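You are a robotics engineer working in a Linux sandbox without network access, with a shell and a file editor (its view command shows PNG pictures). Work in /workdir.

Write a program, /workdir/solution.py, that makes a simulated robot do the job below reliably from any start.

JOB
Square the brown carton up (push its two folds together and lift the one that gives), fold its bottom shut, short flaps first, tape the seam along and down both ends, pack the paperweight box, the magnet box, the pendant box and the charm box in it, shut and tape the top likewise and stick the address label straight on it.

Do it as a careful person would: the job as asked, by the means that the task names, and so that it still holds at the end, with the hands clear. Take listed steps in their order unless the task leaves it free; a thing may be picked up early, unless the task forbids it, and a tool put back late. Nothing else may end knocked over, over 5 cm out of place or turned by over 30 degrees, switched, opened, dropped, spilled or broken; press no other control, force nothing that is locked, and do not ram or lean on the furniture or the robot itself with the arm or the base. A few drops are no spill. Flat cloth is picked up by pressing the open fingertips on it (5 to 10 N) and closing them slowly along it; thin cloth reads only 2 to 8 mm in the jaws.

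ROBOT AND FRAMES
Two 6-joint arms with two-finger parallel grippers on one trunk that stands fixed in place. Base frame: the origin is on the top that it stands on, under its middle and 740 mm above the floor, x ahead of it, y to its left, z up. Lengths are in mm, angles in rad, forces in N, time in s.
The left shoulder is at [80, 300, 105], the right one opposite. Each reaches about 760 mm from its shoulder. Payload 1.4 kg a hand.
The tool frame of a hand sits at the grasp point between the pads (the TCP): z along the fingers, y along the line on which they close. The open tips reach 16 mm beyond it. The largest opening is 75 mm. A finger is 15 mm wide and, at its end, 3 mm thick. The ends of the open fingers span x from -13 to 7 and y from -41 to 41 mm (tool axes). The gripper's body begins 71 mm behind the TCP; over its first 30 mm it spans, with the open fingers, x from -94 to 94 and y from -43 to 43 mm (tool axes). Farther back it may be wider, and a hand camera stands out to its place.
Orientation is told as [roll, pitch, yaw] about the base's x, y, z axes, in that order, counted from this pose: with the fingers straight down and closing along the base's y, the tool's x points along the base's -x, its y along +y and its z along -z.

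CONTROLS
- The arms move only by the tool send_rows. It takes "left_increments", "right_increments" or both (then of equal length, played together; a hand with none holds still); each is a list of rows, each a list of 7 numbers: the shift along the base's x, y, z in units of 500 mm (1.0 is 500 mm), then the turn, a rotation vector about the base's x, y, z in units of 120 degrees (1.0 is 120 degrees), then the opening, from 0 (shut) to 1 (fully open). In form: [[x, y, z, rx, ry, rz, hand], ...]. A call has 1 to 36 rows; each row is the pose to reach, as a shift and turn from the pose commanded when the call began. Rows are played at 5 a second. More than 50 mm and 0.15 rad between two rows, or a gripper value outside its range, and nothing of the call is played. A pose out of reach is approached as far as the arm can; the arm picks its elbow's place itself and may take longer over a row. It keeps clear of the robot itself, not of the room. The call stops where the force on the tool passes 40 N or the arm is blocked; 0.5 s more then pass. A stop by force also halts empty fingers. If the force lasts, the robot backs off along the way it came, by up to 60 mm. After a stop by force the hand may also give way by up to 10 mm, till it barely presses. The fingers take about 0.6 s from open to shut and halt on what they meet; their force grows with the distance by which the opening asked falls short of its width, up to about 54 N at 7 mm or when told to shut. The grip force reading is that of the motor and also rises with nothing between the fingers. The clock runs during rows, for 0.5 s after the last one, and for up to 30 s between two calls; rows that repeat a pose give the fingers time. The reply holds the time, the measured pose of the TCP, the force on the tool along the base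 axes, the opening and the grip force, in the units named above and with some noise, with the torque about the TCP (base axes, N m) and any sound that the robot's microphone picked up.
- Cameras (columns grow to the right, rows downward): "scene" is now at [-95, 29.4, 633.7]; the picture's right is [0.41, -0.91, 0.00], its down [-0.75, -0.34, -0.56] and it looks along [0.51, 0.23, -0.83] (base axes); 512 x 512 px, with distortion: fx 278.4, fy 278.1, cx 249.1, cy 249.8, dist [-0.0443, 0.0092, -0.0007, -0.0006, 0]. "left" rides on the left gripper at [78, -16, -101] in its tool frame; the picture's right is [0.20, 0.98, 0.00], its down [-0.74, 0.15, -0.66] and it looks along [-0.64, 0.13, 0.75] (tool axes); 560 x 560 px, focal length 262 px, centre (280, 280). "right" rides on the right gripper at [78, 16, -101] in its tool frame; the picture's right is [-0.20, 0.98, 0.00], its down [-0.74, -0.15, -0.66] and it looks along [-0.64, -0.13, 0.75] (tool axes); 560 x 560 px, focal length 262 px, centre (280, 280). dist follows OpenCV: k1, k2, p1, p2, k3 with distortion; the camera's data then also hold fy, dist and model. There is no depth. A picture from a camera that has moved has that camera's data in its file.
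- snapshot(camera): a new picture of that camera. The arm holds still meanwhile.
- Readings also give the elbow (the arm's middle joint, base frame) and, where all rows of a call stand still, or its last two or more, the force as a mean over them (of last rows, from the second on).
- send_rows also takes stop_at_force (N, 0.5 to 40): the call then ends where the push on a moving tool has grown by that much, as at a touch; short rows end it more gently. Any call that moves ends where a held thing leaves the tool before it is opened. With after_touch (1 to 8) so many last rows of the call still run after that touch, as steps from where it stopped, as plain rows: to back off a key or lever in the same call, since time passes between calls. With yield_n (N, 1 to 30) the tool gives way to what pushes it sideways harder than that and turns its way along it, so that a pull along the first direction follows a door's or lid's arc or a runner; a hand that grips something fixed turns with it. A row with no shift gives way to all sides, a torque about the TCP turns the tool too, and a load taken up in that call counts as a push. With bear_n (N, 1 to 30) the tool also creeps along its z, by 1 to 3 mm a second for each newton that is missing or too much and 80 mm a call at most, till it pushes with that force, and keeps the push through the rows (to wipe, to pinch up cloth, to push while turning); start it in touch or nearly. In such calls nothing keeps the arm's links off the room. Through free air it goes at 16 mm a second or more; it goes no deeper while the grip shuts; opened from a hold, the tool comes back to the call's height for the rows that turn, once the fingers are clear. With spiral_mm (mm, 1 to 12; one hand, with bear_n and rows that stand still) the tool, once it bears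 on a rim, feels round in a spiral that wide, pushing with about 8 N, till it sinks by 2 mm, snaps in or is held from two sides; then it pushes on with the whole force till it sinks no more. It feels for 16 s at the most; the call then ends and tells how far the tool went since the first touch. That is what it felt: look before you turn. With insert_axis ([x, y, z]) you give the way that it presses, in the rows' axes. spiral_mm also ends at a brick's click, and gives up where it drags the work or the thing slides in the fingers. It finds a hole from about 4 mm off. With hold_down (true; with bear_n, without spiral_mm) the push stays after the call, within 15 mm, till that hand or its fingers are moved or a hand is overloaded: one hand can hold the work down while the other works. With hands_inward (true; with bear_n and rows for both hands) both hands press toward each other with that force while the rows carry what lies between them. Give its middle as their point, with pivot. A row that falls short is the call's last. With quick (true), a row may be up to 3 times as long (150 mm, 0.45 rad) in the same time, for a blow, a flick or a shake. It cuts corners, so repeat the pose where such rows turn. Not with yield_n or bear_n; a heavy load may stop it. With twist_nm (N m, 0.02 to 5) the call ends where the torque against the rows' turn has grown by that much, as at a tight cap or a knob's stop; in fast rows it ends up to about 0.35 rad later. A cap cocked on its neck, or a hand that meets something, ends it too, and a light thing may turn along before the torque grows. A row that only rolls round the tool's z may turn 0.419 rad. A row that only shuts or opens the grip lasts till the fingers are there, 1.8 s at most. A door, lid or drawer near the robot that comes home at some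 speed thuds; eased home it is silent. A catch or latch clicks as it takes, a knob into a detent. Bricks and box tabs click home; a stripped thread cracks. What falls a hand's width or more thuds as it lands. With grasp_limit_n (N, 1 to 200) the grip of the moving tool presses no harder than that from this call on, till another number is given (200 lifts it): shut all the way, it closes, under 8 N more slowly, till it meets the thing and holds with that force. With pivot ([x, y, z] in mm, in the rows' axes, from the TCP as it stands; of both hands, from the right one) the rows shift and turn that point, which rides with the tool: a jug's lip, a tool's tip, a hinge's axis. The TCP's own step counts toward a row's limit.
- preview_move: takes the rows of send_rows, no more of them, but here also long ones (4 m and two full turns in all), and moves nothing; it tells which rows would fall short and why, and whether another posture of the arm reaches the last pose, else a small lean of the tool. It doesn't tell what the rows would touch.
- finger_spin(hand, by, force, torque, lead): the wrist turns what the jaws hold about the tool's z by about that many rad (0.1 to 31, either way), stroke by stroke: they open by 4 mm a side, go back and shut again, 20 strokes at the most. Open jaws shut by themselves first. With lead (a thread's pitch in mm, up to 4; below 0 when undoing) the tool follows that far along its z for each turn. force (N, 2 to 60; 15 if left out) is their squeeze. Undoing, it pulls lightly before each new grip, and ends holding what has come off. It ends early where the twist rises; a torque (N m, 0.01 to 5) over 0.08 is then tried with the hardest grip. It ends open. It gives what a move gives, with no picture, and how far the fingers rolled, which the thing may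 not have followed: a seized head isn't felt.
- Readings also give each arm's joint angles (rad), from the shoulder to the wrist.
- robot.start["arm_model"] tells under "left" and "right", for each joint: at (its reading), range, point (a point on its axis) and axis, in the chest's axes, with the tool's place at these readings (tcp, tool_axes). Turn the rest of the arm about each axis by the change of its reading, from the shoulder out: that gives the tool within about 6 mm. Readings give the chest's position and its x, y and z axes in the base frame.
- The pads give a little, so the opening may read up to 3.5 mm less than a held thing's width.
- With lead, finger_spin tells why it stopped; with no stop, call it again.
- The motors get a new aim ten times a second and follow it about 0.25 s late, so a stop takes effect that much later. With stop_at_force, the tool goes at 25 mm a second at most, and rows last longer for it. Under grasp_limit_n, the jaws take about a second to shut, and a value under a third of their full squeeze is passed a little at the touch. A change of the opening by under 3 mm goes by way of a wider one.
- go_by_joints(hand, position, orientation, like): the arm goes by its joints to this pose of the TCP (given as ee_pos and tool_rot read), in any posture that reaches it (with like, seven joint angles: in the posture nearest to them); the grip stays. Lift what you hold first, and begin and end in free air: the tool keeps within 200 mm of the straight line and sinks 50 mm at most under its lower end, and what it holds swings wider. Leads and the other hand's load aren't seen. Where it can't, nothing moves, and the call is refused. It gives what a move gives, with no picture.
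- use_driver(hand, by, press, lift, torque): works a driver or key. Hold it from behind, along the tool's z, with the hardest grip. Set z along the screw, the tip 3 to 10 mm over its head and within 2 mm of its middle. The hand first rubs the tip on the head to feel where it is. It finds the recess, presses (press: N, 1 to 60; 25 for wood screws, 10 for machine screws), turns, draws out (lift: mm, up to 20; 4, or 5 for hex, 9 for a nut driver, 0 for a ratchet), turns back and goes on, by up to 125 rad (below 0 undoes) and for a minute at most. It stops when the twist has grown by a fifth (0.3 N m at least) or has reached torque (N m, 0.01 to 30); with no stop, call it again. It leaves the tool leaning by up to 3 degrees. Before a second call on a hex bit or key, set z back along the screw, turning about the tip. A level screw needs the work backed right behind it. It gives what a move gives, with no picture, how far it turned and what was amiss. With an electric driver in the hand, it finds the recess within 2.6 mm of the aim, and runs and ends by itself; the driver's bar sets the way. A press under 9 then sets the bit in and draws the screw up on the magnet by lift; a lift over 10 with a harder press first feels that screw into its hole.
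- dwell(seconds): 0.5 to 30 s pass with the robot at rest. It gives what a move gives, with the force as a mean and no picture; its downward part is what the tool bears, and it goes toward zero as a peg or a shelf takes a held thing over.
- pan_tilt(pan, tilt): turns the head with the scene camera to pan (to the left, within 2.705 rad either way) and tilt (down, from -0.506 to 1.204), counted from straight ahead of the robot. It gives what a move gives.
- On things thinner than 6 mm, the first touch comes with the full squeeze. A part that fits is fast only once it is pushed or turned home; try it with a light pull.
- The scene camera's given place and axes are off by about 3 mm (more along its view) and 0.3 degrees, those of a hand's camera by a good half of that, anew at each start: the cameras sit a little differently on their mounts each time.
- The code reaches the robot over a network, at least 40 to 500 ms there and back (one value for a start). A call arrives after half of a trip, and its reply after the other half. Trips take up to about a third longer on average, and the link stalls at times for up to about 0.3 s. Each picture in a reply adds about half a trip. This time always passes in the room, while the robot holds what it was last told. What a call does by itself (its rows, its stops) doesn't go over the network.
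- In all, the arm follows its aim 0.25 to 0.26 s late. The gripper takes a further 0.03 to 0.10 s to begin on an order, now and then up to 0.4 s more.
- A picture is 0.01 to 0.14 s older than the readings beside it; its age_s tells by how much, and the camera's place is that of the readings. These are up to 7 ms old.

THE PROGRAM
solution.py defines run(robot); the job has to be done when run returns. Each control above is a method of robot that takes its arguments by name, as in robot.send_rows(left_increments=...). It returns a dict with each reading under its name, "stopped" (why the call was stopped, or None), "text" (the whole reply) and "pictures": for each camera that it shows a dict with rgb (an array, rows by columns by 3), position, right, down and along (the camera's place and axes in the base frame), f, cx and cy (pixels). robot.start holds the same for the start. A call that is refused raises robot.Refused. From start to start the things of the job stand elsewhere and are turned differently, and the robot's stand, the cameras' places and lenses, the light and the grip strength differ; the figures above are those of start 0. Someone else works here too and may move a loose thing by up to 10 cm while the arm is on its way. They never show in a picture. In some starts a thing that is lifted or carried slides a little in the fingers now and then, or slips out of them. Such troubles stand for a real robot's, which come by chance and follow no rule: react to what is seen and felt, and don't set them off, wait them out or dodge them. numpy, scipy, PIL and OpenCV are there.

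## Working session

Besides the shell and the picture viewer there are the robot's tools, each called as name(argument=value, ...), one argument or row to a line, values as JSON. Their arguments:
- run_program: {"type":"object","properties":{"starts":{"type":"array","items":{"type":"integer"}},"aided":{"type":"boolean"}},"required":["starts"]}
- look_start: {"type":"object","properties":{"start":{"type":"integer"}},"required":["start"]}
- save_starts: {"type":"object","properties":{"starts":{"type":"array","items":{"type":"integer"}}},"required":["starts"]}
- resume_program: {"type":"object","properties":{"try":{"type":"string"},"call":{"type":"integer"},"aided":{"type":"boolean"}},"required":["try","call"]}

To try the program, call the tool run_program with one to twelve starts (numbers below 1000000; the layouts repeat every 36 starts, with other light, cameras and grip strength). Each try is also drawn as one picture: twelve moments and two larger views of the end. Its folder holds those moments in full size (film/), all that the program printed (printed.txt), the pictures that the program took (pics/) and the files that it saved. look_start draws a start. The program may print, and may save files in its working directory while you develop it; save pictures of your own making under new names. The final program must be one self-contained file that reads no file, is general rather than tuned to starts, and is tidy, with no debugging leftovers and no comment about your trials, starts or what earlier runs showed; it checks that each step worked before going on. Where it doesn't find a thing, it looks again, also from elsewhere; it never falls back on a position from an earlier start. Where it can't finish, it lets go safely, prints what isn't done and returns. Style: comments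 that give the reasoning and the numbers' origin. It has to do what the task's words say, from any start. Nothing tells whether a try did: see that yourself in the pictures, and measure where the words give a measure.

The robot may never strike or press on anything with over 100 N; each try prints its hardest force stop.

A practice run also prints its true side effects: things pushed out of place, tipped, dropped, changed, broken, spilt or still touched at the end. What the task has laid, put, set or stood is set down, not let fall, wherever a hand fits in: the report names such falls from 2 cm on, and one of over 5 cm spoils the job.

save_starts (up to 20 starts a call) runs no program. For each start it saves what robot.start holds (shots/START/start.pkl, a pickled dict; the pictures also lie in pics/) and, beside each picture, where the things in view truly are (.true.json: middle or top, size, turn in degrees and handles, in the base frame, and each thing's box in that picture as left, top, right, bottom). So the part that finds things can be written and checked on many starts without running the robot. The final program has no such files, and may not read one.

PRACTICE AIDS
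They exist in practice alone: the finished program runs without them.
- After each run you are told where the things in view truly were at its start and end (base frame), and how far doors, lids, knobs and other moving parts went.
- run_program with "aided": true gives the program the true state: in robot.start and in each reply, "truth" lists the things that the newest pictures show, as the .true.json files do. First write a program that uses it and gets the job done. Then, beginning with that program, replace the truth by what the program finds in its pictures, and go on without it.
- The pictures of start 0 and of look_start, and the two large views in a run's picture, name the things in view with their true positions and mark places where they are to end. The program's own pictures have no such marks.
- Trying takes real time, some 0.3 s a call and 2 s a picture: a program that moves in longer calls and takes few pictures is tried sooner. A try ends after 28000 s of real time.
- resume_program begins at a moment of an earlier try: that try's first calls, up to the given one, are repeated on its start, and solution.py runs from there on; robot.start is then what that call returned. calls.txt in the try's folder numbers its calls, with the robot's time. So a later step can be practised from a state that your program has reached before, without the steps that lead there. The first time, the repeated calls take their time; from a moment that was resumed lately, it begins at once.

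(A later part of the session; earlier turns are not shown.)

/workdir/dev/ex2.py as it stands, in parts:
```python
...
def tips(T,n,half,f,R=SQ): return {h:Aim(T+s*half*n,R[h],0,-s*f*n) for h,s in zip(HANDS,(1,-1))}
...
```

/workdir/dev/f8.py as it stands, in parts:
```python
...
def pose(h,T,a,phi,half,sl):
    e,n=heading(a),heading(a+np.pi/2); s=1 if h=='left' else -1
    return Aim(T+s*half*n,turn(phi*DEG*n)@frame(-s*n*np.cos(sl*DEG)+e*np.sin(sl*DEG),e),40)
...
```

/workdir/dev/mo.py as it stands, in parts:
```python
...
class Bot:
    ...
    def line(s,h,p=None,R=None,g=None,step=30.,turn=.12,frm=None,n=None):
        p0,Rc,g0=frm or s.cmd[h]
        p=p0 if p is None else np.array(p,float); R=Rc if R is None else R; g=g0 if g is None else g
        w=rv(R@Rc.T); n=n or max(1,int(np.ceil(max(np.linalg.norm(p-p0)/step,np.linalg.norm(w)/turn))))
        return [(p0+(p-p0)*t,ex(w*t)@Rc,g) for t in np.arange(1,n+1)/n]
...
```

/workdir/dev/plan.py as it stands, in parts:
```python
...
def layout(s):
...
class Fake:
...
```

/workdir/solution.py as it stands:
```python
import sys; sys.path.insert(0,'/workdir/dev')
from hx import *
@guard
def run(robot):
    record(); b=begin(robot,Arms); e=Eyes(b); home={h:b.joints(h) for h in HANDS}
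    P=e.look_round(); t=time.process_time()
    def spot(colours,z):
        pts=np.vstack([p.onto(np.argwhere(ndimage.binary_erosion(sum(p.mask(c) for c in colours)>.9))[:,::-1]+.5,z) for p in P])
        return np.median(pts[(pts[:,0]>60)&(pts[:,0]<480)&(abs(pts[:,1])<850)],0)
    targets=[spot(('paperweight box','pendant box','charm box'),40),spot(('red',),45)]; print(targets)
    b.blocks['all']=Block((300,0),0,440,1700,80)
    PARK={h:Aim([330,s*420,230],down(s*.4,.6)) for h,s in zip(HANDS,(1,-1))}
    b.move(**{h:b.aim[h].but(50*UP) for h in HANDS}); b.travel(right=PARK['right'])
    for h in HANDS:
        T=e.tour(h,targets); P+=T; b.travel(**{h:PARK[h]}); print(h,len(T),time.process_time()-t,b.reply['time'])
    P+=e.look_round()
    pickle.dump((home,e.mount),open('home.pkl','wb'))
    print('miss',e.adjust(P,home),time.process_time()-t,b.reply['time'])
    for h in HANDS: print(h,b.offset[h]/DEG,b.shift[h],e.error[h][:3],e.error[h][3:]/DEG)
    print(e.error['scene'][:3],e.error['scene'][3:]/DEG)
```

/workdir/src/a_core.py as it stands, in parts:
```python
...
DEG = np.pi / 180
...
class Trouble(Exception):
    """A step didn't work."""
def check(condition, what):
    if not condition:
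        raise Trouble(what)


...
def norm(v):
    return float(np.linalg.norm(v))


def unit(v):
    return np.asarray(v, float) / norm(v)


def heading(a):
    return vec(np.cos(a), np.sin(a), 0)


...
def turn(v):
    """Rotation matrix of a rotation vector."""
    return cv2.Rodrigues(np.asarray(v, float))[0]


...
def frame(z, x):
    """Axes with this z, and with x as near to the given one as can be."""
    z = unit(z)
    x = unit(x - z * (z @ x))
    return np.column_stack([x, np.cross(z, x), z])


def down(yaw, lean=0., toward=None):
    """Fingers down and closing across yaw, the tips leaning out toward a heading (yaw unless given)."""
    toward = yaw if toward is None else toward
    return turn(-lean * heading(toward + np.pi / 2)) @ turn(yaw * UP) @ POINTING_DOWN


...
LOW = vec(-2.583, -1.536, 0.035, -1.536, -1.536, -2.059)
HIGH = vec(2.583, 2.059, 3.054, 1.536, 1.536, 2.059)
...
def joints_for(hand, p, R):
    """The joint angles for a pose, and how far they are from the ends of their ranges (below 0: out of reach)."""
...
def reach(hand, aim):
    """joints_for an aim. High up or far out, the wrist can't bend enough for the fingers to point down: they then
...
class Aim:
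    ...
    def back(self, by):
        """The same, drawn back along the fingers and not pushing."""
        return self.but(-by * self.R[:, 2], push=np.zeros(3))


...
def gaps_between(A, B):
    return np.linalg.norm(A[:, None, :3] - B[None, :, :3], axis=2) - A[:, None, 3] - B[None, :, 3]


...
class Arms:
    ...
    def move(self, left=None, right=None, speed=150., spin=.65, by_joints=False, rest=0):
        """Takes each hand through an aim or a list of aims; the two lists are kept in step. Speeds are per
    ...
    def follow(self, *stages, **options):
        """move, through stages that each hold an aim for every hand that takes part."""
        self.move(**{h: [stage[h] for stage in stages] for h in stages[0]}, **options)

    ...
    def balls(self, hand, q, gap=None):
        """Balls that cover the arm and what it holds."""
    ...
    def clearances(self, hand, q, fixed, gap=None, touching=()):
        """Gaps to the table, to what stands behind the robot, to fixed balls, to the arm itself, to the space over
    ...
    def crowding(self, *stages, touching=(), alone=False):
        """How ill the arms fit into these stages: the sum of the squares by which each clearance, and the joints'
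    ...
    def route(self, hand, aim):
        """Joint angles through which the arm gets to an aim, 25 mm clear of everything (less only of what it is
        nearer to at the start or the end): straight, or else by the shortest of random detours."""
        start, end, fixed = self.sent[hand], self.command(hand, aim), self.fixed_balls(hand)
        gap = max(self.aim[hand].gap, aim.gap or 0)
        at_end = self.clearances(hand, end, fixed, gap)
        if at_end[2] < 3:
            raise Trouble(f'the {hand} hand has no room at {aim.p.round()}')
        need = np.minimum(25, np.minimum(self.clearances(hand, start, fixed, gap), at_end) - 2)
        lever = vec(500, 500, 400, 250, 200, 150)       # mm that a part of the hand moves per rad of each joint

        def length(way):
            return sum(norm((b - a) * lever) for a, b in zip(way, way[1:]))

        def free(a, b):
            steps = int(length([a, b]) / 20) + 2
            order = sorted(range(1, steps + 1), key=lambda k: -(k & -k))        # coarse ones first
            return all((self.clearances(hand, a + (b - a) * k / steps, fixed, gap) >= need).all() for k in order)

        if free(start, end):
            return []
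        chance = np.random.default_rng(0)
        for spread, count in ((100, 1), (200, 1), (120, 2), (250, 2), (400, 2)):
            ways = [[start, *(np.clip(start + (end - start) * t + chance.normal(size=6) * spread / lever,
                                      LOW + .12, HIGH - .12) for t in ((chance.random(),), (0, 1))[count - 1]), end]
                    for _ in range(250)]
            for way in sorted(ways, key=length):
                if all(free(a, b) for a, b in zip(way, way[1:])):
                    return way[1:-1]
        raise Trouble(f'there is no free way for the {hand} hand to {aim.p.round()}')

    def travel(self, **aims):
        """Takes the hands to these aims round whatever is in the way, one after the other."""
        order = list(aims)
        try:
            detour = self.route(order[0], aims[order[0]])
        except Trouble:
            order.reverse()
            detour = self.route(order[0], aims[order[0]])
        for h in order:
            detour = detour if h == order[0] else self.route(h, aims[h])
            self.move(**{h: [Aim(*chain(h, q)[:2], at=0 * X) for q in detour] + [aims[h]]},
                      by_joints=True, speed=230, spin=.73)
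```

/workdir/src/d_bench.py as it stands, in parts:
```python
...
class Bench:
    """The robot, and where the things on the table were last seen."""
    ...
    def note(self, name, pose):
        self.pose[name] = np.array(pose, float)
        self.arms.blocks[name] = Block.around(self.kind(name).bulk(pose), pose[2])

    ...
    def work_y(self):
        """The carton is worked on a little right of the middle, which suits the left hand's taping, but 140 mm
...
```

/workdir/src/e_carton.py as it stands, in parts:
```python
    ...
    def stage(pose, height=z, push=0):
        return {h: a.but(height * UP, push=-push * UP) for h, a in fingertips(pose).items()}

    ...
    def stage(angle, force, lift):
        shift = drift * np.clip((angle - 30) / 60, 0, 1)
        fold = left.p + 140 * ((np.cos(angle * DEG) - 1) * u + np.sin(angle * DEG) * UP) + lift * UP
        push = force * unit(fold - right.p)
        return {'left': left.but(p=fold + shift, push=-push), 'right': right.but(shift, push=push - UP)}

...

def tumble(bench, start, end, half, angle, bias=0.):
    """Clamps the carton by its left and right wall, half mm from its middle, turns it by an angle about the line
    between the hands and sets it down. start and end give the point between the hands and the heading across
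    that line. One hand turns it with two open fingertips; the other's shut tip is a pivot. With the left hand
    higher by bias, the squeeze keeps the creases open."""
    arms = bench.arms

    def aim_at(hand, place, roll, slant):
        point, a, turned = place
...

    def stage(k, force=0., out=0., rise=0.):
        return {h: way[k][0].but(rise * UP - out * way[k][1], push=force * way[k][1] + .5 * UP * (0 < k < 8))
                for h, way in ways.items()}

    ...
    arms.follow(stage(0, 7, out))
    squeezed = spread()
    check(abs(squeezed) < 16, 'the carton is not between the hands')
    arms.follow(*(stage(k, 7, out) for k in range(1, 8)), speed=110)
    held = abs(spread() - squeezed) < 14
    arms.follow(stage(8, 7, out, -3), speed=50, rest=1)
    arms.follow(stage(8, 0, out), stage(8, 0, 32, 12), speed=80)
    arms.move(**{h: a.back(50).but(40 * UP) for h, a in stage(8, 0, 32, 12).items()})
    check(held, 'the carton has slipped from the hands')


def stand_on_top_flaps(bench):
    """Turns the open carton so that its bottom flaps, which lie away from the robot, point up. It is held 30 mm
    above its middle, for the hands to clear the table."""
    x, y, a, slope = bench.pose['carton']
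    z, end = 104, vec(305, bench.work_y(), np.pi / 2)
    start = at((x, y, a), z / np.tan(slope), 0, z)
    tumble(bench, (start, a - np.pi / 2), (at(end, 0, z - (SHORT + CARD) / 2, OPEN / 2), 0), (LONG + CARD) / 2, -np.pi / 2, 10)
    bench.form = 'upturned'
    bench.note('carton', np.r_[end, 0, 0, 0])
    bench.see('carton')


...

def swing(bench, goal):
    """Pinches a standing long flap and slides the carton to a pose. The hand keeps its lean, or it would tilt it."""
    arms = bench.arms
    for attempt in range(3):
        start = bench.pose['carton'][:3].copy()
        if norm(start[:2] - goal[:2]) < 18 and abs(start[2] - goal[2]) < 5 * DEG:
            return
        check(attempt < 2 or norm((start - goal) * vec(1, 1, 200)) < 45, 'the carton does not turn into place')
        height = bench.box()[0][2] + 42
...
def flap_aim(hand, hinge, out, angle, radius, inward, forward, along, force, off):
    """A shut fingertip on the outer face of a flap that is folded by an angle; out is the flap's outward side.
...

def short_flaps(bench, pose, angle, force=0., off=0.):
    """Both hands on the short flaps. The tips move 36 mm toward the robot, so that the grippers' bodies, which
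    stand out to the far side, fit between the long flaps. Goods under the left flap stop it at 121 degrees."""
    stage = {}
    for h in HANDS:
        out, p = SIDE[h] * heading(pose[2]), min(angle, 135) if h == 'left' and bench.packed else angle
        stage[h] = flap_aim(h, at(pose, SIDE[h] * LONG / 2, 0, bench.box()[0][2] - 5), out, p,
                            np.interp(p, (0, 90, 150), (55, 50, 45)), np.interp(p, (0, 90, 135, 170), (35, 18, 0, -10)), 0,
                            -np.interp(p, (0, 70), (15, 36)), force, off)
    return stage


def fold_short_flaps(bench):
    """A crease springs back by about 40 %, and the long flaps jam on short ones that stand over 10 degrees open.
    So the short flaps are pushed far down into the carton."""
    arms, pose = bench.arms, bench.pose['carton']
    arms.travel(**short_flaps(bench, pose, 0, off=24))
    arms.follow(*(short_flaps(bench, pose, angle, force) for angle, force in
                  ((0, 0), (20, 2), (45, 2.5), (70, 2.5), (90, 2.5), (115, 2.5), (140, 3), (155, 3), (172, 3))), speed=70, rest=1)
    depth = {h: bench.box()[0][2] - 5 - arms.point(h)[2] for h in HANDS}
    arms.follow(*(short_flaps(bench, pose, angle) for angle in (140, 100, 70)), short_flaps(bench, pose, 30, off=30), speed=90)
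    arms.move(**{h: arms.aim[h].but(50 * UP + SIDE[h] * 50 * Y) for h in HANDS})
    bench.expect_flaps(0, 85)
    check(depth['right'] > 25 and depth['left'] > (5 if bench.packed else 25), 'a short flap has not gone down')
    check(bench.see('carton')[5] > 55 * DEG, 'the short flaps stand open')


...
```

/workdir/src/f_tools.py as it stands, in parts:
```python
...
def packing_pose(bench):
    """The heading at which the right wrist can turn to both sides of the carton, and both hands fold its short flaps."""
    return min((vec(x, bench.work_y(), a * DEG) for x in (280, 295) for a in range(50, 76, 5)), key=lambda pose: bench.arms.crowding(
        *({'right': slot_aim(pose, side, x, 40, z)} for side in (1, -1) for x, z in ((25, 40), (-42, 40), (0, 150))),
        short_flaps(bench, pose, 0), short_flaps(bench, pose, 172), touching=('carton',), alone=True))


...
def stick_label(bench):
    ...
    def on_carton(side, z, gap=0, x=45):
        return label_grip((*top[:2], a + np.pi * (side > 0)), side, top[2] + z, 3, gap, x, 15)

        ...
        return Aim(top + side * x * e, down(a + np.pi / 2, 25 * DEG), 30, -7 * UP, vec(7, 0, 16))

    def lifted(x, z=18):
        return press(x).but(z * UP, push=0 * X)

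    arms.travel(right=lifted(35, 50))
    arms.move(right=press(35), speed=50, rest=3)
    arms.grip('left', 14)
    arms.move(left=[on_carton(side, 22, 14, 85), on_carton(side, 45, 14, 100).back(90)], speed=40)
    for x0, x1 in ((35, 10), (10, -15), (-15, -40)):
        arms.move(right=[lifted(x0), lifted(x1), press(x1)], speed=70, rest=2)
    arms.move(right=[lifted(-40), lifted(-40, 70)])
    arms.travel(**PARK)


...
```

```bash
            block = Block((pose[0], y), pose[2], LONG + CARD, SHORT + CARD, BODY)
            return min([bench.room(block, 'carton') + 15] + [home.gaps(block.floor()).min() for home in homes])

        if room(pose[1]) > 15:
            return
        shift = min(np.arange(-350., 351, 10), key=lambda d: abs(d) + 20 * max(35 - room(pose[1] + d), 0))
        hand, s = HANDS[int(shift > 0)], np.sign(shift)
        push = Aim(at(pose, 0, -s * (SHORT + CARD) / 2, 55), down(pose[2] + s * np.pi / 2, 35 * DEG), 75)
        away = -s * heading(pose[2] + np.pi / 2)
        arms.travel(**{HANDS[hand == 'left']: PARK[HANDS[hand == 'left']], hand: push.but(25 * away + 70 * UP)})
        arms.move(**{hand: [push.but(20 * away), push]}, speed=80)
        arms.settle(LEVEL, **{hand: push.but(shift * Y)})
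        arms.move(**{hand: [push.but(shift * Y + 20 * away), push.but(shift * Y + 40 * away + 90 * UP)]})
        bench.note('carton', pose + shift * np.eye(6)[1])


def tidy_up(bench):
    shove_carton(bench)
    if 'board' in bench.home:
        slide_board(bench, bench.home['board'])
    for _ in range(3):
        if norm((bench.see('gun') - bench.home['gun']) * vec(1, 1, 100)) > 25:
            take_gun(bench)
            put_gun(bench, bench.home['gun'])
    bench.arms.travel(**PARK)
E
cat > src/g_run.py <<'E'


# ---------------------------------------------------------------- the job

STEPS = [('finding the things', get_bearings),
         ('making room', make_room),
         ('squaring the carton up', square_up),
         ('standing it bottom up', stand_on_top_flaps),
         ('folding the bottom shut', shut),
         ('taping the bottom', tape),
         ('turning the carton upright', turn_upright),
         ('packing the goods', pack),
         ('folding the top shut', shut),
         ('taping the top', tape),
         ('sticking the label on', stick_label),
         ('putting the board and the gun back', tidy_up)]
E
python3 - <<'E'
p='/workdir/src/a_core.py'; s=open(p).read()
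old=s[s.index("    def crowding("):s.index("    def fixed_balls")]
new='''    def crowding(self, *stages, touching=(), alone=False):
        """How ill the arms fit into these stages: the sum of the squares by which each clearance, and the joints'
        margin at 200 mm per rad, falls short of 25 mm. A lean that the reach forces on a hand counts likewise.
        With alone, an arm that has no aim in a stage is taken to be out of the way."""
        total = 0
        for stage in stages:
            postures = {h: reach(h, aim) for h, aim in stage.items()}
            for h, (q, margin) in postures.items():
                other = HANDS[h == 'left']
                fixed = (np.vstack([MAST_BALLS, self.balls(other, postures[other][0], stage[other].gap)]) if other in stage
                         else MAST_BALLS if alone else self.fixed_balls(h))
                room = np.r_[200 * margin, 25 - 100 * norm(chain(h, q)[1] - stage[h].R),
                             self.clearances(h, q, fixed, stage[h].gap, touching)]
                total += (np.maximum(25 - room, 0) ** 2 + 10 * np.minimum(room, 0) ** 2).sum()
        return total

'''
open(p,'w').write(s.replace(old,new))
E
cat > dev/plan.py <<'E'
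"""planning mock: perfect tracking, things are where they are thought to be; reports clearances per step"""
import sys; sys.path.insert(0,'/workdir/dev')
import dv; from dv import *
import json
def layout(s):
    T={}
    for f in sorted(glob.glob(f'/workdir/shots/{s}/pics/*.true.json'))+sorted(glob.glob(f'/workdir/shots/{s+36}/pics/*.true.json')):
        J=json.load(open(f)); J=J if isinstance(J,list) else J['things']
        for t in J: T.setdefault(t['name'].replace('brown carton ',''),t)
    for d in glob.glob(f'/workdir/runs/080_start{s}'):
        with open(d+'/looks.pkl','rb') as fh:
            try:
                while True: A=pickle.load(fh)['all']
            except EOFError: pass
        for k,t in A.items(): T.setdefault(k,t)
    P={}; g=lambda k,d=0: vec(*T[k]['centre'][:2],T[k]['yaw']*DEG+d)
    t=T['inside']; a=t['yaw']*DEG; P['carton']=np.r_[(vec(*t['top'][:2],0)-45.5*heading(a-np.pi/2)+70*heading(a))[:2],a]
    P['gun']=g('red tape gun'); P['label']=g('address label',-np.pi/2)
    for n in GOODS: P[n]=g(n)
    P['board']=g('goods board') if 'goods board' in T else np.mean([P[n] for n in GOODS],0)
    y=P['gun'][1]; table=(max(395,5*int((P['gun'][0]+200)/5)),)+((-365,920) if y>300 else (-770,520) if y>50 else (-925,375))
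    return P,table
class Fake:
    class Refused(Exception): pass
    def __init__(s,n):
        s.start=pickle.load(open(f'/workdir/shots/{n}/start.pkl','rb')); s.r={k:v for k,v in s.start.items() if k not in('pictures',)}; s.r['time']=0; s.n=0
        s.pose={h:(vec(*s.r[h+'_ee_pos']),Rotation.from_euler('xyz',s.r[h+'_tool_rot']).as_matrix()@POINTING_DOWN) for h in HANDS}
    def send_rows(s,**k):
        for h in HANDS:
            if h+'_increments' in k:
                r=np.array(k[h+'_increments'][-1]); p,R=s.pose[h]; p,R=s.pose[h]=p+500*r[:3],turn(r[3:6]*120*DEG)@R
                s.r[h+'_ee_pos']=list(p); s.r[h+'_tool_rot']=Rotation.from_matrix(R@POINTING_DOWN).as_euler('xyz'); s.r[h+'_gripper_width']=max(75*r[6],2); n=len(k[h+'_increments'])
        s.r['time']+=n/5+.8; s.n+=1; return dict(s.r,text='heard: rip' ,stopped=None)
def mock(n,verbose=False,upto=99):
    dv.STIFFNESS[:]=1e12; b=Bench(Fake(n)); P,b.table=layout(n); worst={}
    def chk(c,what):
        if not c and ('slide' in what or 'into place' in what): raise Trouble(what)
    dv.check=chk; dv.gun_slip=lambda b:np.zeros(4); b.see=lambda name,*c:b.pose[name]
    for k,p in P.items(): b.note(k,p)
    play=b.arms.play
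    def spy(rows):
        A=b.arms; fn=[f.name for f in traceback.extract_stack() if '/src/' in f.filename and 'a_core' not in f.filename]; tr=any(f.name=='travel' for f in traceback.extract_stack())
        names=['table','behind','fixed','self','column']+list(A.blocks); N=len(next(iter(rows.values())))
        for i in list(range(N-1,-1,-2)):
            for h in rows:
                o=HANDS[h=='left']; q,g=rows[h][i]; fx=np.vstack([MAST_BALLS,A.balls(o,*(rows[o][i] if o in rows else (A.sent[o],)))])
                c=dict(zip(names,A.clearances(h,q,fx,g))); c['limit']=200*min((q-LOW).min(),(HIGH-q).min()); B=A.balls(h,q,g)
                c['table']=(B[len(A.held[h])+10:-3,2]-B[len(A.held[h])+10:-3,3]).min()
                for k,v in c.items():
                    if not tr and (k=='carton' or (k in GOODS+('board',) and fn[-1] in('drag','pick_up','pack_one')) or (k=='gun' and 'gun' in fn[-1]+fn[-2]) or (k=='label' and fn[-1]=='stick_label')): continue
                    key=(fn[-1]+'*'*tr,h[0],k[:5]); worst[key]=min(worst.get(key,99),v)
        play(rows)
    b.arms.play=spy; b.arms.travel(**PARK) if 0 else None
    b.arms.move(**{h:b.arms.aim[h].but(50*UP) for h in HANDS}) if 0 else None
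    b.arms.play=play; b.arms.move(**PARK,by_joints=True); b.arms.play=spy; out=[]; t0=time.process_time()
    for i,(name,f) in enumerate(STEPS[1:upto],1):
        worst.clear(); err=''
        try: f(b)
        except Trouble as e: err=' !!'+[x.name for x in traceback.extract_tb(e.__traceback__) if 'a_core' not in x.filename][-1]+': '+str(e)
        bad=' '.join(f'{k[0]}.{k[1]}.{k[2]}={v:.0f}' for k,v in worst.items() if v<LIM)
        if verbose: print(i,f.__name__,round(b.arms.reply['time']),b.arms.robot.n,round(time.process_time()-t0),b.pose['carton'][:2].round(),bad,err)
        elif bad or err: out.append(f'[{i}] {bad}{err}')
        if err: break
    if not verbose: print(n,*out,flush=True)
    return b
LIM=float(os.environ.get('LIM',8))
if __name__=='__main__':
    S=[int(x) for x in sys.argv[1:]]
    for n in S: mock(n,len(S)==1,int(os.environ.get('UPTO',99)))
E
cd dev; time python3 plan.py 0; time python3 plan.py 16
```

```text
1 make_room 19 10 0 [198. 293.]  
2 square_up 69 40 1 [285.  75.]  
3 stand_on_top_flaps 90 50 5 [305. -30.] tumble*.l.gun=-1 
4 shut 132 68 6 [295. -30.] fold_short_flaps.l.fixed=-27 fold_short_flaps.r.fixed=-27 
5 tape 224 117 8 [295. -30.] roll_tape.r.fixed=5 
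6 turn_upright 250 128 9 [310. -30.]  
7 pack 374 191 11 [280. -30.]  
8 shut 426 213 11 [295. -30.] fold_short_flaps*.r.colum=-4 fold_short_flaps.l.fixed=-10 fold_short_flaps.r.fixed=-10 fold_short_flaps.r.colum=5 
9 tape 519 262 15 [295. -30.] roll_tape.r.fixed=5 
1 make_room 26 16 4 [ 260. -316.] pick_up.l.label=4 
2 square_up 76 46 4 [ 305. -128.]  
3 stand_on_top_flaps 96 56 9 [305. -75.]  
4 shut 138 74 10 [295. -75.] fold_short_flaps.l.fixed=-16 fold_short_flaps.r.fixed=-16 
5 tape 229 123 11 [295. -75.] roll_tape.r.fixed=5 
6 turn_upright 232 124 12 [295. -75.]   !!tumble: the right hand cannot reach [ 322. -177.   98.] [-0.2 -0.4  2.6  0.5 -1.3 -2.3]Traceback (most recent call last):
  File "/workdir/dev/plan.py", line 69, in <module>
    for n in S: mock(n,len(S)==1,int(os.environ.get('UPTO',99)))
                ~~~~^^^^^^^^^^^^^^^^^^^^^^^^^^^^^^^^^^^^^^^^^^^^
  File "/workdir/dev/plan.py", line 58, in mock
    try: f(b)
         ~^^^
  File "/workdir/src/f_tools.py", line 291, in stick_label
    extra = arms.settle(left=grip.but(45 * heading(pose[2])))['left']
            ~~~~~~~~~~~^^^^^^^^^^^^^^^^^^^^^^^^^^^^^^^^^^^^^^
  File "/workdir/src/a_core.py", line 290, in settle
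    self.move(**aims, speed=speed)
    ~~~~~~~~~^^^^^^^^^^^^^^^^^^^^^
  File "/workdir/src/a_core.py", line 282, in move
    self.play({h: r + r[-1:] * rest for h, r in rows.items()})
    ~~~~~~~~~^^^^^^^^^^^^^^^^^^^^^^^^^^^^^^^^^^^^^^^^^^^^^^^^^
  File "/workdir/dev/plan.py", line 50, in spy
    if not tr and (k=='carton' or (k in GOODS+('board',) and fn[-1] in('drag','pick_up','pack_one')) or (k=='gun' and 'gun' in fn[-1]+fn[-2]) or (k=='label' and fn[-1]=='stick_label')): continue
                                                                                                                                      ~~^^^^
IndexError: list index out of range

real	0m15.258s
user	0m15.363s
sys	0m0.072s

real	0m12.490s
user	0m12.596s
sys	0m0.064s
```

```bash
cd /workdir/dev; sed -i "s/'gun' in fn\[-1\]+fn\[-2\]/'gun' in ''.join(fn)/" plan.py; cat > k2.py <<'E'
from plan import *
b=Bench(Fake(16)); P,b.table=layout(16); b.note('label',P['label']); A=b.arms
def aim(h,T,a,phi,sl,half=73.5):
    s=SIDE[h]; e,n=heading(a),heading(a+np.pi/2); sl=sl*DEG
    return Aim(T+s*(half+7.5*abs(np.sin(sl)))*n,turn(phi*DEG*n)@frame(-s*n*np.cos(sl)+e*np.sin(sl),e),40)
def ev(h,T,a,phi):
    best=(-999,)
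    for sl in range(-35,36,7):
        am=aim(h,T,a*DEG,phi,sl); q,m=joints_for(h,am.p-am.R@am.at,am.R); c=A.clearances(h,q,MAST_BALLS,40); v=np.r_[200*m,c]; v[5]+=20
        best=max(best,(v.min(),sl,'LTBFSCf'[v.argmin()]))
    return f'{best[0]:4.0f}{best[2]}'
phis=range(-15,241,15); print(' '*22,' '.join(f'{p:4d} ' for p in phis))
for h in HANDS:
  for T,a in (((295,-75,98),15),((295,-40,98),15),((310,-40,76),0),((310,-60,76),-25),((335,-20,175),0),((335,-60,175),-25),((335,-60,175),0)):
    print(h[0],f'{str(T):16s}{a:4d}',' '.join(ev(h,vec(*T),a,p) for p in phis))
b.form='upturned'; b.note('carton',vec(305,-30,np.pi/2,0,0,0))
for ang in (90,115,140,155,172):
    st=short_flaps(b,b.pose['carton'],ang); B={h:A.balls(h,reach(h,st[h])[0],0) for h in HANDS}; G=gaps_between(B['left'],B['right']); i,j=np.unravel_index(G.argmin(),G.shape); print(ang,G.min().round(),i,j,len(G),B['left'][i],B['right'][j])
E
python3 k2.py; grep -l overfold ../runs/04*/solution.py; grep -h "BOX\|at \[" ../runs/045*/log.txt | head -24 | cut -c1-150
```

```text
                        -15     0    15    30    45    60    75    90   105   120   135   150   165   180   195   210   225   240 
l (295, -75, 98)    15  -27f  -26f  -15f  -13f  -10f   -5f   -1f    3f    8f   11f   14f    7f  -10f  -26f  -28f  -28f  -36f  -74L
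l (295, -40, 98)    15  -27f  -31L  -15f  -13f  -10f   -5f   -1f    3f    8f   11f    8f   -0f  -13f  -26f  -28f  -28f  -29L  -60L
l (310, -40, 76)     0  -50f  -48f  -32f  -21f  -16f  -16f  -16f  -15f  -12f   -9f   -8f  -21f  -37f  -47f  -49f  -50f  -48f  -45f
l (310, -60, 76)   -25 -102L  -48f  -32f  -21f   -8f    5f    9f    5f    7f  -40L -100L -145L  -70L  -23f  -15f  -20f  -25f  -21f
l (335, -20, 175)    0   32f   48L   51f   68f   71f   75f   79f   83f   82L   59L   44L   42f   51f   51f   49f   49f   42L   30L
l (335, -60, 175)  -25  -27L   51f   64f   78f   83f   85f   82L    2L  -82L -156L -147L  -82L    2L   51f   57f   63f   63f   64f
l (335, -60, 175)    0   32f   51f   62f   64f   67f   71f   76f   80f   84f   72f   54L   49f   54f   51f   49f   45L   22L    3L
r (295, -75, 98)    15  -73L  -45L    7L   27L   22L   26L   34L   41L   -5L  -50L  -92L -121L -132L  -12L   40L   47T   49T   52T
r (295, -40, 98)    15  -72L  -39L   28L   53T   66T   70T   74T   74L   19L  -32L  -79L -111L -130L   -1L   47T   47T   49T   52T
r (310, -40, 76)     0  -24T  -48L   -4L    9L   39L   48T   52T   56T   61T   56L   29T    8L   -4L  -14L   22T   22L   27T   30T
r (310, -60, 76)   -25    1T  -26T  -39L  -10L   14C   23C   40C   56T   61T   62T   56T   51T   25L  -44L  -66L  -46L  -25L  -29L
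r (335, -20, 175)    0   23L   41L   48L   74L   81B  101B  141C  103L   65L   35L   10L    9L   30L   70L   80L   81L   74L   69L
r (335, -60, 175)  -25    2L   12L   22C   24C   31C   43C   61B   85B  108S  102S   71L   51L   45L   43L   33L   23L    1L  -26L
r (335, -60, 175)    0  -34L   26L   44L   57B   73L  100B  121L   69L   17L  -34L  -78L -117L  -23L   54L   72L   90L  108L  110L
90 59.0 21 21 37 [355.6  40.4 358.4  44. ] [ 361.1 -107.   356.3   44. ]
115 1.0 21 21 37 [354.2  11.3 338.5  44. ] [359.4 -77.2 337.7  44. ]
140 -25.0 21 21 37 [344.7   1.1 323.1  44. ] [354.4 -60.8 320.1  44. ]
155 -27.0 21 21 37 [340.9   1.  315.7  44. ] [350.9 -59.4 312.3  44. ]
172 -22.0 21 21 37 [337.    4.  309.5  44. ] [347.3 -61.1 305.7  44. ]
../runs/043_start13/solution.py
   BOX [304. -92. 122.] ex [100.   1.   0.] ez [   0.    0. -100.] th 87 lb=84 rb=87
   BOX [304. -92. 122.] ex [100.   1.   0.] ez [   0.    0. -100.] th 87 lb=84 rb=87
   BOX [304. -87. 122.] ex [100.  -1.  -0.] ez [  -0.    0. -100.] th 88 bb=11 fb=10 lb=84 rb=87
   BOX [305. -87. 121.] ex [100.  -1.  -0.] ez [  -0.    0. -100.] th 89 bb=30 fb=28 lb=85 rb=87
   BOX [305. -88. 121.] ex [100.  -1.  -0.] ez [  -0.   -0. -100.] th 89 bb=78 fb=78 lb=89 rb=89
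 [132]  l at [298.3 -70.5 180.3] off [-5.6  0.5 11.7] [-1.2  0.8 -0.9] F [ 1.8 -0.2  7.4] gap 0.2
 [132]  r at [ 308.4 -111.4  179.4] off [ 4.2  2.6 10.9] [ 1.7 -2.   0.3] F [3.2 0.1 6.5] gap 0.1
   BOX [306. -89. 122.] ex [100.  -1.   0.] ez [  -0.   -0. -100.] th 88 bb=56 fb=58 lb=88 rb=88
   BOX [306. -89. 122.] ex [100.  -1.  -0.] ez [  -0.    0. -100.] th 88 bb=40 fb=39 lb=88 rb=88
```

```bash
cd /workdir; python3 - <<'E'
p='src/e_carton.py'; s=open(p).read()
old=s[s.index("def tumble("):s.index("    def stage(k, force=0.")]
new='''def tumble(bench, start, ends, half, angle, bias=0.):
    """Clamps the carton by its left and right wall, half mm from its middle, turns it by an angle about the line
    between the hands, and sets it down at the most convenient of the ends, which it returns. The start and the ends
    give the point between the hands and the heading across that line. One hand turns the carton with two open
    fingertips; the other's shut tip is a pivot. With the left hand higher by bias, the squeeze keeps the creases open."""
    arms = bench.arms

    def aim_at(hand, place, roll, slant):
        """The aim and the direction in which it presses."""
        point, a, turned = place
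        e, n, s = heading(a), heading(a + np.pi / 2), SIDE[hand]
        inward = -s * unit(2 * half * n + bias * turn(turned * n) @ UP)
        if roll is None:
            return Aim(point - half * inward, down(a, slant[0], a - s * slant[1]), 0), inward
        R = turn((roll + turned) * n) @ frame(-s * n * np.cos(slant) + e * np.sin(slant), e)
        return Aim(point - (half + 7.5 * abs(np.sin(slant))) * inward, R, 40), inward

    def plan(hand, roll, places):
        """The hand's aims and their cost. A turning hand may slant anew at each place, about its two tips."""
        def cost(k, slant):
            aim, inward = aim_at(hand, places[k], roll, slant)
            return arms.crowding({hand: aim.but(-25 * inward * (k in (0, 8)))}, touching=('carton',), alone=True)

        slants = [vec(lean, to) * DEG for lean in (55, 45) for to in (75, 55)] if roll is None else vec(9, -4, 22, -17, 35, -30) * DEG
        costs = np.array([[cost(k, slant) + 3 * i for i, slant in enumerate(slants)] for k in range(9)])
        best = [costs.sum(0).argmin()] * 9 if roll is None else costs.argmin(1)
        return [aim_at(hand, place, roll, slants[i]) for place, i in zip(places, best)], costs[range(9), best].sum()

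    options = []
    for end, (active, passive) in ((end, hands) for end in ends for hands in (HANDS, HANDS[::-1])):
        # High enough for the corners, 160 mm out, to clear the table; the turning hand points away from its foot.
        middle = vec(335, end[0][1], 175), SIDE[active] * 14 * DEG
        places = [(*start, 0), (start[0] + 25 * UP, start[1], 0), *((*middle, t) for t in np.linspace(0, angle, 5)),
                  (end[0] + 25 * UP, end[1], angle), (*end, angle)]
        pivot, pivot_cost = plan(passive, None, places)
        for roll in np.arange(15, 226, 15) * DEG:
            if 10 * DEG < roll + angle < 230 * DEG:
                turning, cost = plan(active, roll, places)
                options.append((cost + pivot_cost, {active: turning, passive: pivot}, end))
    _, ways, end = min(options, key=lambda option: option[0])

'''
s=s.replace(old,new)
s=s.replace('''    check(held, 'the carton has slipped from the hands')
''','''    check(held, 'the carton has slipped from the hands')
    return end[0]
''')
old=s[s.index("    z, end = 104, vec(305"):s.index("def swing(")]
new='''    z = 104
    over = z - (SHORT + CARD) / 2
    ends = [(vec(305 - over, bench.work_y() + dy, OPEN / 2), 0) for dy in (0, -20)]
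    end = tumble(bench, (at((x, y, a), z / np.tan(slope), 0, z), a - np.pi / 2), ends, (LONG + CARD) / 2, -np.pi / 2, 10)
    bench.form = 'upturned'
    bench.note('carton', (end[0] + over, end[1], np.pi / 2, 0, 0, 0))
    bench.see('carton')


def turn_upright(bench):
    """Turns the carton from its top flaps onto its taped bottom. It is held just above the flaps' hinges."""
    bench.see('carton')
    top, a, _, _ = bench.box()
    z = 98
    ends = [(vec(310, bench.work_y() + dy, ON_FLAPS - z), 0) for dy in (0, 35)]
    end = tumble(bench, (top * LEVEL + z * UP, a), ends, (SHORT + CARD) / 2, np.pi)
    bench.form = 'upright'
    bench.note('carton', (*end[:2], 0, 0, 0, 0))
    bench.see('carton')


'''
s=s.replace(old,new)
old=s[s.index("def short_flaps("):s.index("    arms.move(**{h: arms.aim[h].but(50 * UP + SIDE[h] * 50 * Y)")]
new='''def short_flaps(bench, pose, angles, force=0., off=0.):
    """Both hands on the short flaps, each at its angle. The tips move 36 mm toward the robot, so that the
    grippers' bodies, which stand out to the far side, fit between the long flaps."""
    return {h: flap_aim(h, at(pose, SIDE[h] * LONG / 2, 0, bench.box()[0][2] - 5), SIDE[h] * heading(pose[2]), angle,
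                        np.interp(angle, (0, 90, 150), (55, 50, 45)), np.interp(angle, (0, 90, 130, 172), (35, 24, 20, -9)), 0,
                        -np.interp(angle, (0, 70), (15, 36)), force, off)
            for h, angle in zip(HANDS, np.broadcast_to(angles, 2))}


def fold_short_flaps(bench):
    """A crease springs back by about 40 %, and the long flaps jam on short ones that stand over 10 degrees open.
    So the short flaps are pushed far down into the carton, the last bit one at a time for the wrists to pass.
    Goods under the left flap stop it at about 120 degrees."""
    arms, pose = bench.arms, bench.pose['carton']
    arms.travel(**short_flaps(bench, pose, 0, off=24))
    arms.follow(*(short_flaps(bench, pose, angle, force) for angle, force in
                  ((0, 0), (20, 2), (45, 2.5), (70, 2.5), (90, 2.5), (110, 2.5), (130, 3))), speed=70)
    depth = {}
    for h in HANDS[bool(bench.packed):]:
        arms.move(**{h: [short_flaps(bench, pose, angle, 3)[h] for angle in (145, 160, 172)]}, speed=70, rest=1)
        depth[h] = bench.box()[0][2] - 5 - arms.point(h)[2]
        arms.move(**{h: [short_flaps(bench, pose, angle, 3 * (angle < 140))[h] for angle in (150, 130)]}, speed=90)
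    arms.follow(*(short_flaps(bench, pose, angle) for angle in (100, 70)), short_flaps(bench, pose, 30, off=30), speed=90)
'''
s=s.replace(old,new)
s=s.replace("""check(depth['right'] > 25 and depth['left'] > (5 if bench.packed else 25), 'a short""","""check(min(depth.values()) > 25, 'a short""")
open(p,'w').write(s)
p='src/f_tools.py'; s=open(p).read()
s=s.replace("short_flaps(bench, pose, 172), touching","short_flaps(bench, pose, (130, 172)), touching"); open(p,'w').write(s)
E
cd dev; (python3 plan.py 0 1 3 5 10 13 > /tmp/a.txt 2>&1 &  python3 plan.py 16 17 21 28 32 34 > /tmp/b.txt 2>&1; wait); cat /tmp/a.txt /tmp/b.txt
```

```text
0 [5] roll_tape.r.fixed=5 [9] roll_tape.r.fixed=5 [10]  !!stick_label: the left hand cannot reach [181.  25. 147.] [-1.3 -0.9  3.2 -0.6  0.   1.6]
1 [3] tumble.l.limit=4 [5] roll_tape.r.fixed=5 [9]  !!roll_tape: there is no free way for the left hand to [149. -69. 144.]
3 [5] roll_tape.r.fixed=5 [9] roll_tape.r.fixed=5 [10]  !!stick_label: the left hand cannot reach [181.  25. 147.] [-1.3 -0.9  3.2 -0.6  0.   1.6]
5 [3] tumble.l.limit=4 [5] roll_tape.r.fixed=5 [9] roll_tape.r.fixed=5 [10]  !!stick_label: the left hand cannot reach [181.  25. 147.] [-1.3 -0.9  3.2 -0.6  0.   1.6]
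10 [3] tumble.l.colum=-20 [4] fold_short_flaps*.l.colum=-3 [5] roll_tape.r.fixed=5 [6] tumble*.r.limit=4 tumble.r.limit=5 [9] roll_tape.r.fixed=5
13 [5] roll_tape.r.fixed=5 [9] roll_tape.r.fixed=5
16 [1] pick_up.l.label=4 [3] tumble.l.colum=-17 [4] fold_short_flaps*.l.colum=1 [5] roll_tape.r.fixed=5 [6]  !!tumble: the right hand cannot reach [ 322. -177.   98.] [-0.2 -0.4  2.9 -0.1 -1.4 -2.2]
17 [3] tumble.l.limit=4 [5] roll_tape.r.fixed=5 [9] roll_tape.r.fixed=5 [10]  !!stick_label: the left hand cannot reach [181.  25. 147.] [-1.3 -0.9  3.2 -0.6  0.   1.6]
21 [3] tumble.l.limit=4 [5] roll_tape.r.fixed=5 [9] roll_tape.r.fixed=5 [10]  !!stick_label: the left hand cannot reach [181.  25. 147.] [-1.3 -0.9  3.2 -0.6  0.   1.6]
28 [2] open_carton.r.penda=5 [3] tumble.l.limit=4 [5] roll_tape.r.fixed=5 [9] roll_tape.r.fixed=5 [10]  !!stick_label: the left hand cannot reach [181.  25. 147.] [-1.3 -0.9  3.2 -0.6  0.   1.6]
32 [3] tumble.l.colum=0 [5] roll_tape.r.fixed=5 [9] roll_tape.r.fixed=5
34 [5] roll_tape.r.fixed=5 [9] roll_tape.r.fixed=5 [10]  !!stick_label: the left hand cannot reach [185.  19. 143.] [-1.3 -0.8  3.2 -0.8  0.   1.6]
```

```bash
cd /workdir; python3 - <<'E'
p='src/a_core.py'; s=open(p).read()
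old=s[s.index("        def length(way):"):s.index("    def travel(self")]
new='''        def free(a, b):
            steps = int(norm((b - a) * lever) / 20) + 2
            order = sorted(range(1, steps + 1), key=lambda k: -(k & -k))        # coarse ones first
            return all((self.clearances(hand, a + (b - a) * k / steps, fixed, gap) >= need).all() for k in order)

        def nearest(ways, q):
            return ways[np.linalg.norm((np.array([way[-1] for way in ways]) - q) * lever, axis=1).argmin()]

        if free(start, end):
            return []
        chance, trees = np.random.default_rng(0), ([[start]], [[end]])      # each tree as the ways from its root
        for k in range(4000):
            own, other = trees[k % 2], trees[1 - k % 2]
            target = start + (end - start) * chance.random() + chance.normal(size=6) * (100 + k / 5) / lever
            way = nearest(own, target)
            step = np.clip(target, LOW + .12, HIGH - .12) - way[-1]
            node = way[-1] + step * min(1, 150 / norm(step * lever))
            if free(way[-1], node):
                own.append(way + [node])
                rest = nearest(other, node)
                if free(node, rest[-1]):
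                    way, short = (own[-1] + rest[::-1])[::1 - 2 * (k % 2)], []
                    while len(way) > 1:         # corners are cut where that is free
                        way = way[next(i for i in range(len(way) - 1, 0, -1) if i == 1 or free(way[0], way[i])):]
                        short.append(way[0])
                    return short[:-1]
        raise Trouble(f'there is no free way for the {hand} hand to {aim.p.round()}')

'''
s=s.replace(old,new).replace("straight, or else by the shortest of random detours.","straight, or else along two random trees grown from both ends.")
open(p,'w').write(s)
p='src/f_tools.py'; s=open(p).read()
s=s.replace("on_carton(side, 45, 14, 100).back(90)]","on_carton(side, 100, 14, 85).back(20)]"); open(p,'w').write(s)
p='src/e_carton.py'; s=open(p).read()
s=s.replace("""                options.append((cost + pivot_cost, {active: turning, passive: pivot}, end))
""","""                options.append((cost + pivot_cost, {active: turning, passive: pivot}, end, (active, round(roll / DEG), round(cost), round(pivot_cost), int(end[0][1]))))  #DEV
""").replace("    _, ways, end = min(options, key=lambda option: option[0])\n","    _, ways, end = min(options, key=lambda option: option[0])[:3]\n    print('tumble', [o[3] for o in sorted(options, key=lambda o: o[0])[:5]])  #DEV\n")
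open(p,'w').write(s)
E
cd dev; (UPTO=7 python3 plan.py 1 0 13 > /tmp/a.txt 2>&1 &  UPTO=7 python3 plan.py 16 10  > /tmp/b.txt 2>&1; wait); cat /tmp/a.txt /tmp/b.txt
```

```text
tumble [('left', 195, 34, 0, -30), ('left', 195, 34, 0, -50), ('right', 150, 41, 0, -30), ('left', 210, 43, 0, -50), ('left', 210, 44, 0, -30)]
tumble [('left', 30, 134, 0, 5), ('left', 30, 141, 0, -30), ('left', 45, 434, 0, 5), ('left', 15, 2199, 0, 5), ('left', 45, 2226, 0, -30)]
1 [3] tumble.l.limit=4 [5] roll_tape.r.fixed=5
tumble [('left', 210, 40, 0, -50), ('left', 210, 41, 0, -30), ('right', 150, 41, 0, -30), ('left', 195, 53, 0, -30), ('left', 195, 53, 0, -50)]
tumble [('left', 30, 134, 0, 5), ('left', 30, 141, 0, -30), ('left', 45, 434, 0, 5), ('left', 15, 2199, 0, 5), ('left', 45, 2226, 0, -30)]
0 [5] roll_tape.r.fixed=5
tumble [('left', 210, 51, 0, -30), ('left', 210, 56, 0, -50), ('right', 195, 89, 0, -30), ('left', 165, 97, 0, -50), ('left', 165, 105, 0, -30)]
tumble [('right', 30, 73, 0, 5), ('right', 30, 76, 0, -30), ('right', 45, 99, 0, -30), ('right', 15, 484, 0, -30), ('right', 15, 594, 0, 5)]
13 [5] roll_tape.r.fixed=5
tumble [('left', 135, 72, 0, -75), ('left', 150, 98, 0, -75), ('left', 120, 176, 0, -75), ('left', 150, 158, 27, -95), ('left', 135, 195, 27, -95)]
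tumble [('right', 15, 2684, 163, -75), ('right', 15, 2631, 878, -40), ('right', 45, 13327, 163, -75), ('right', 45, 13330, 878, -40), ('right', 30, 17935, 163, -75)]
16 [1] pick_up.l.label=4 [3] tumble.l.colum=-17 [4] fold_short_flaps*.l.colum=1 [5] roll_tape.r.fixed=5 [6]  !!tumble: the right hand cannot reach [ 322. -177.   98.] [-0.2 -0.4  2.9 -0.1 -1.4 -2.2]
tumble [('left', 135, 84, 0, -69), ('left', 150, 100, 0, -69), ('left', 150, 159, 27, -89), ('left', 135, 201, 27, -89), ('left', 120, 288, 0, -69)]
tumble [('right', 15, 498, 88, -69), ('right', 15, 452, 525, -34), ('right', 45, 6063, 88, -69), ('right', 45, 6066, 525, -34), ('right', 30, 7010, 88, -69)]
10 [3] tumble.l.colum=-20 [4] fold_short_flaps*.l.colum=-3 [5] roll_tape.r.fixed=5 [6] tumble*.r.limit=4 tumble.r.limit=5
```

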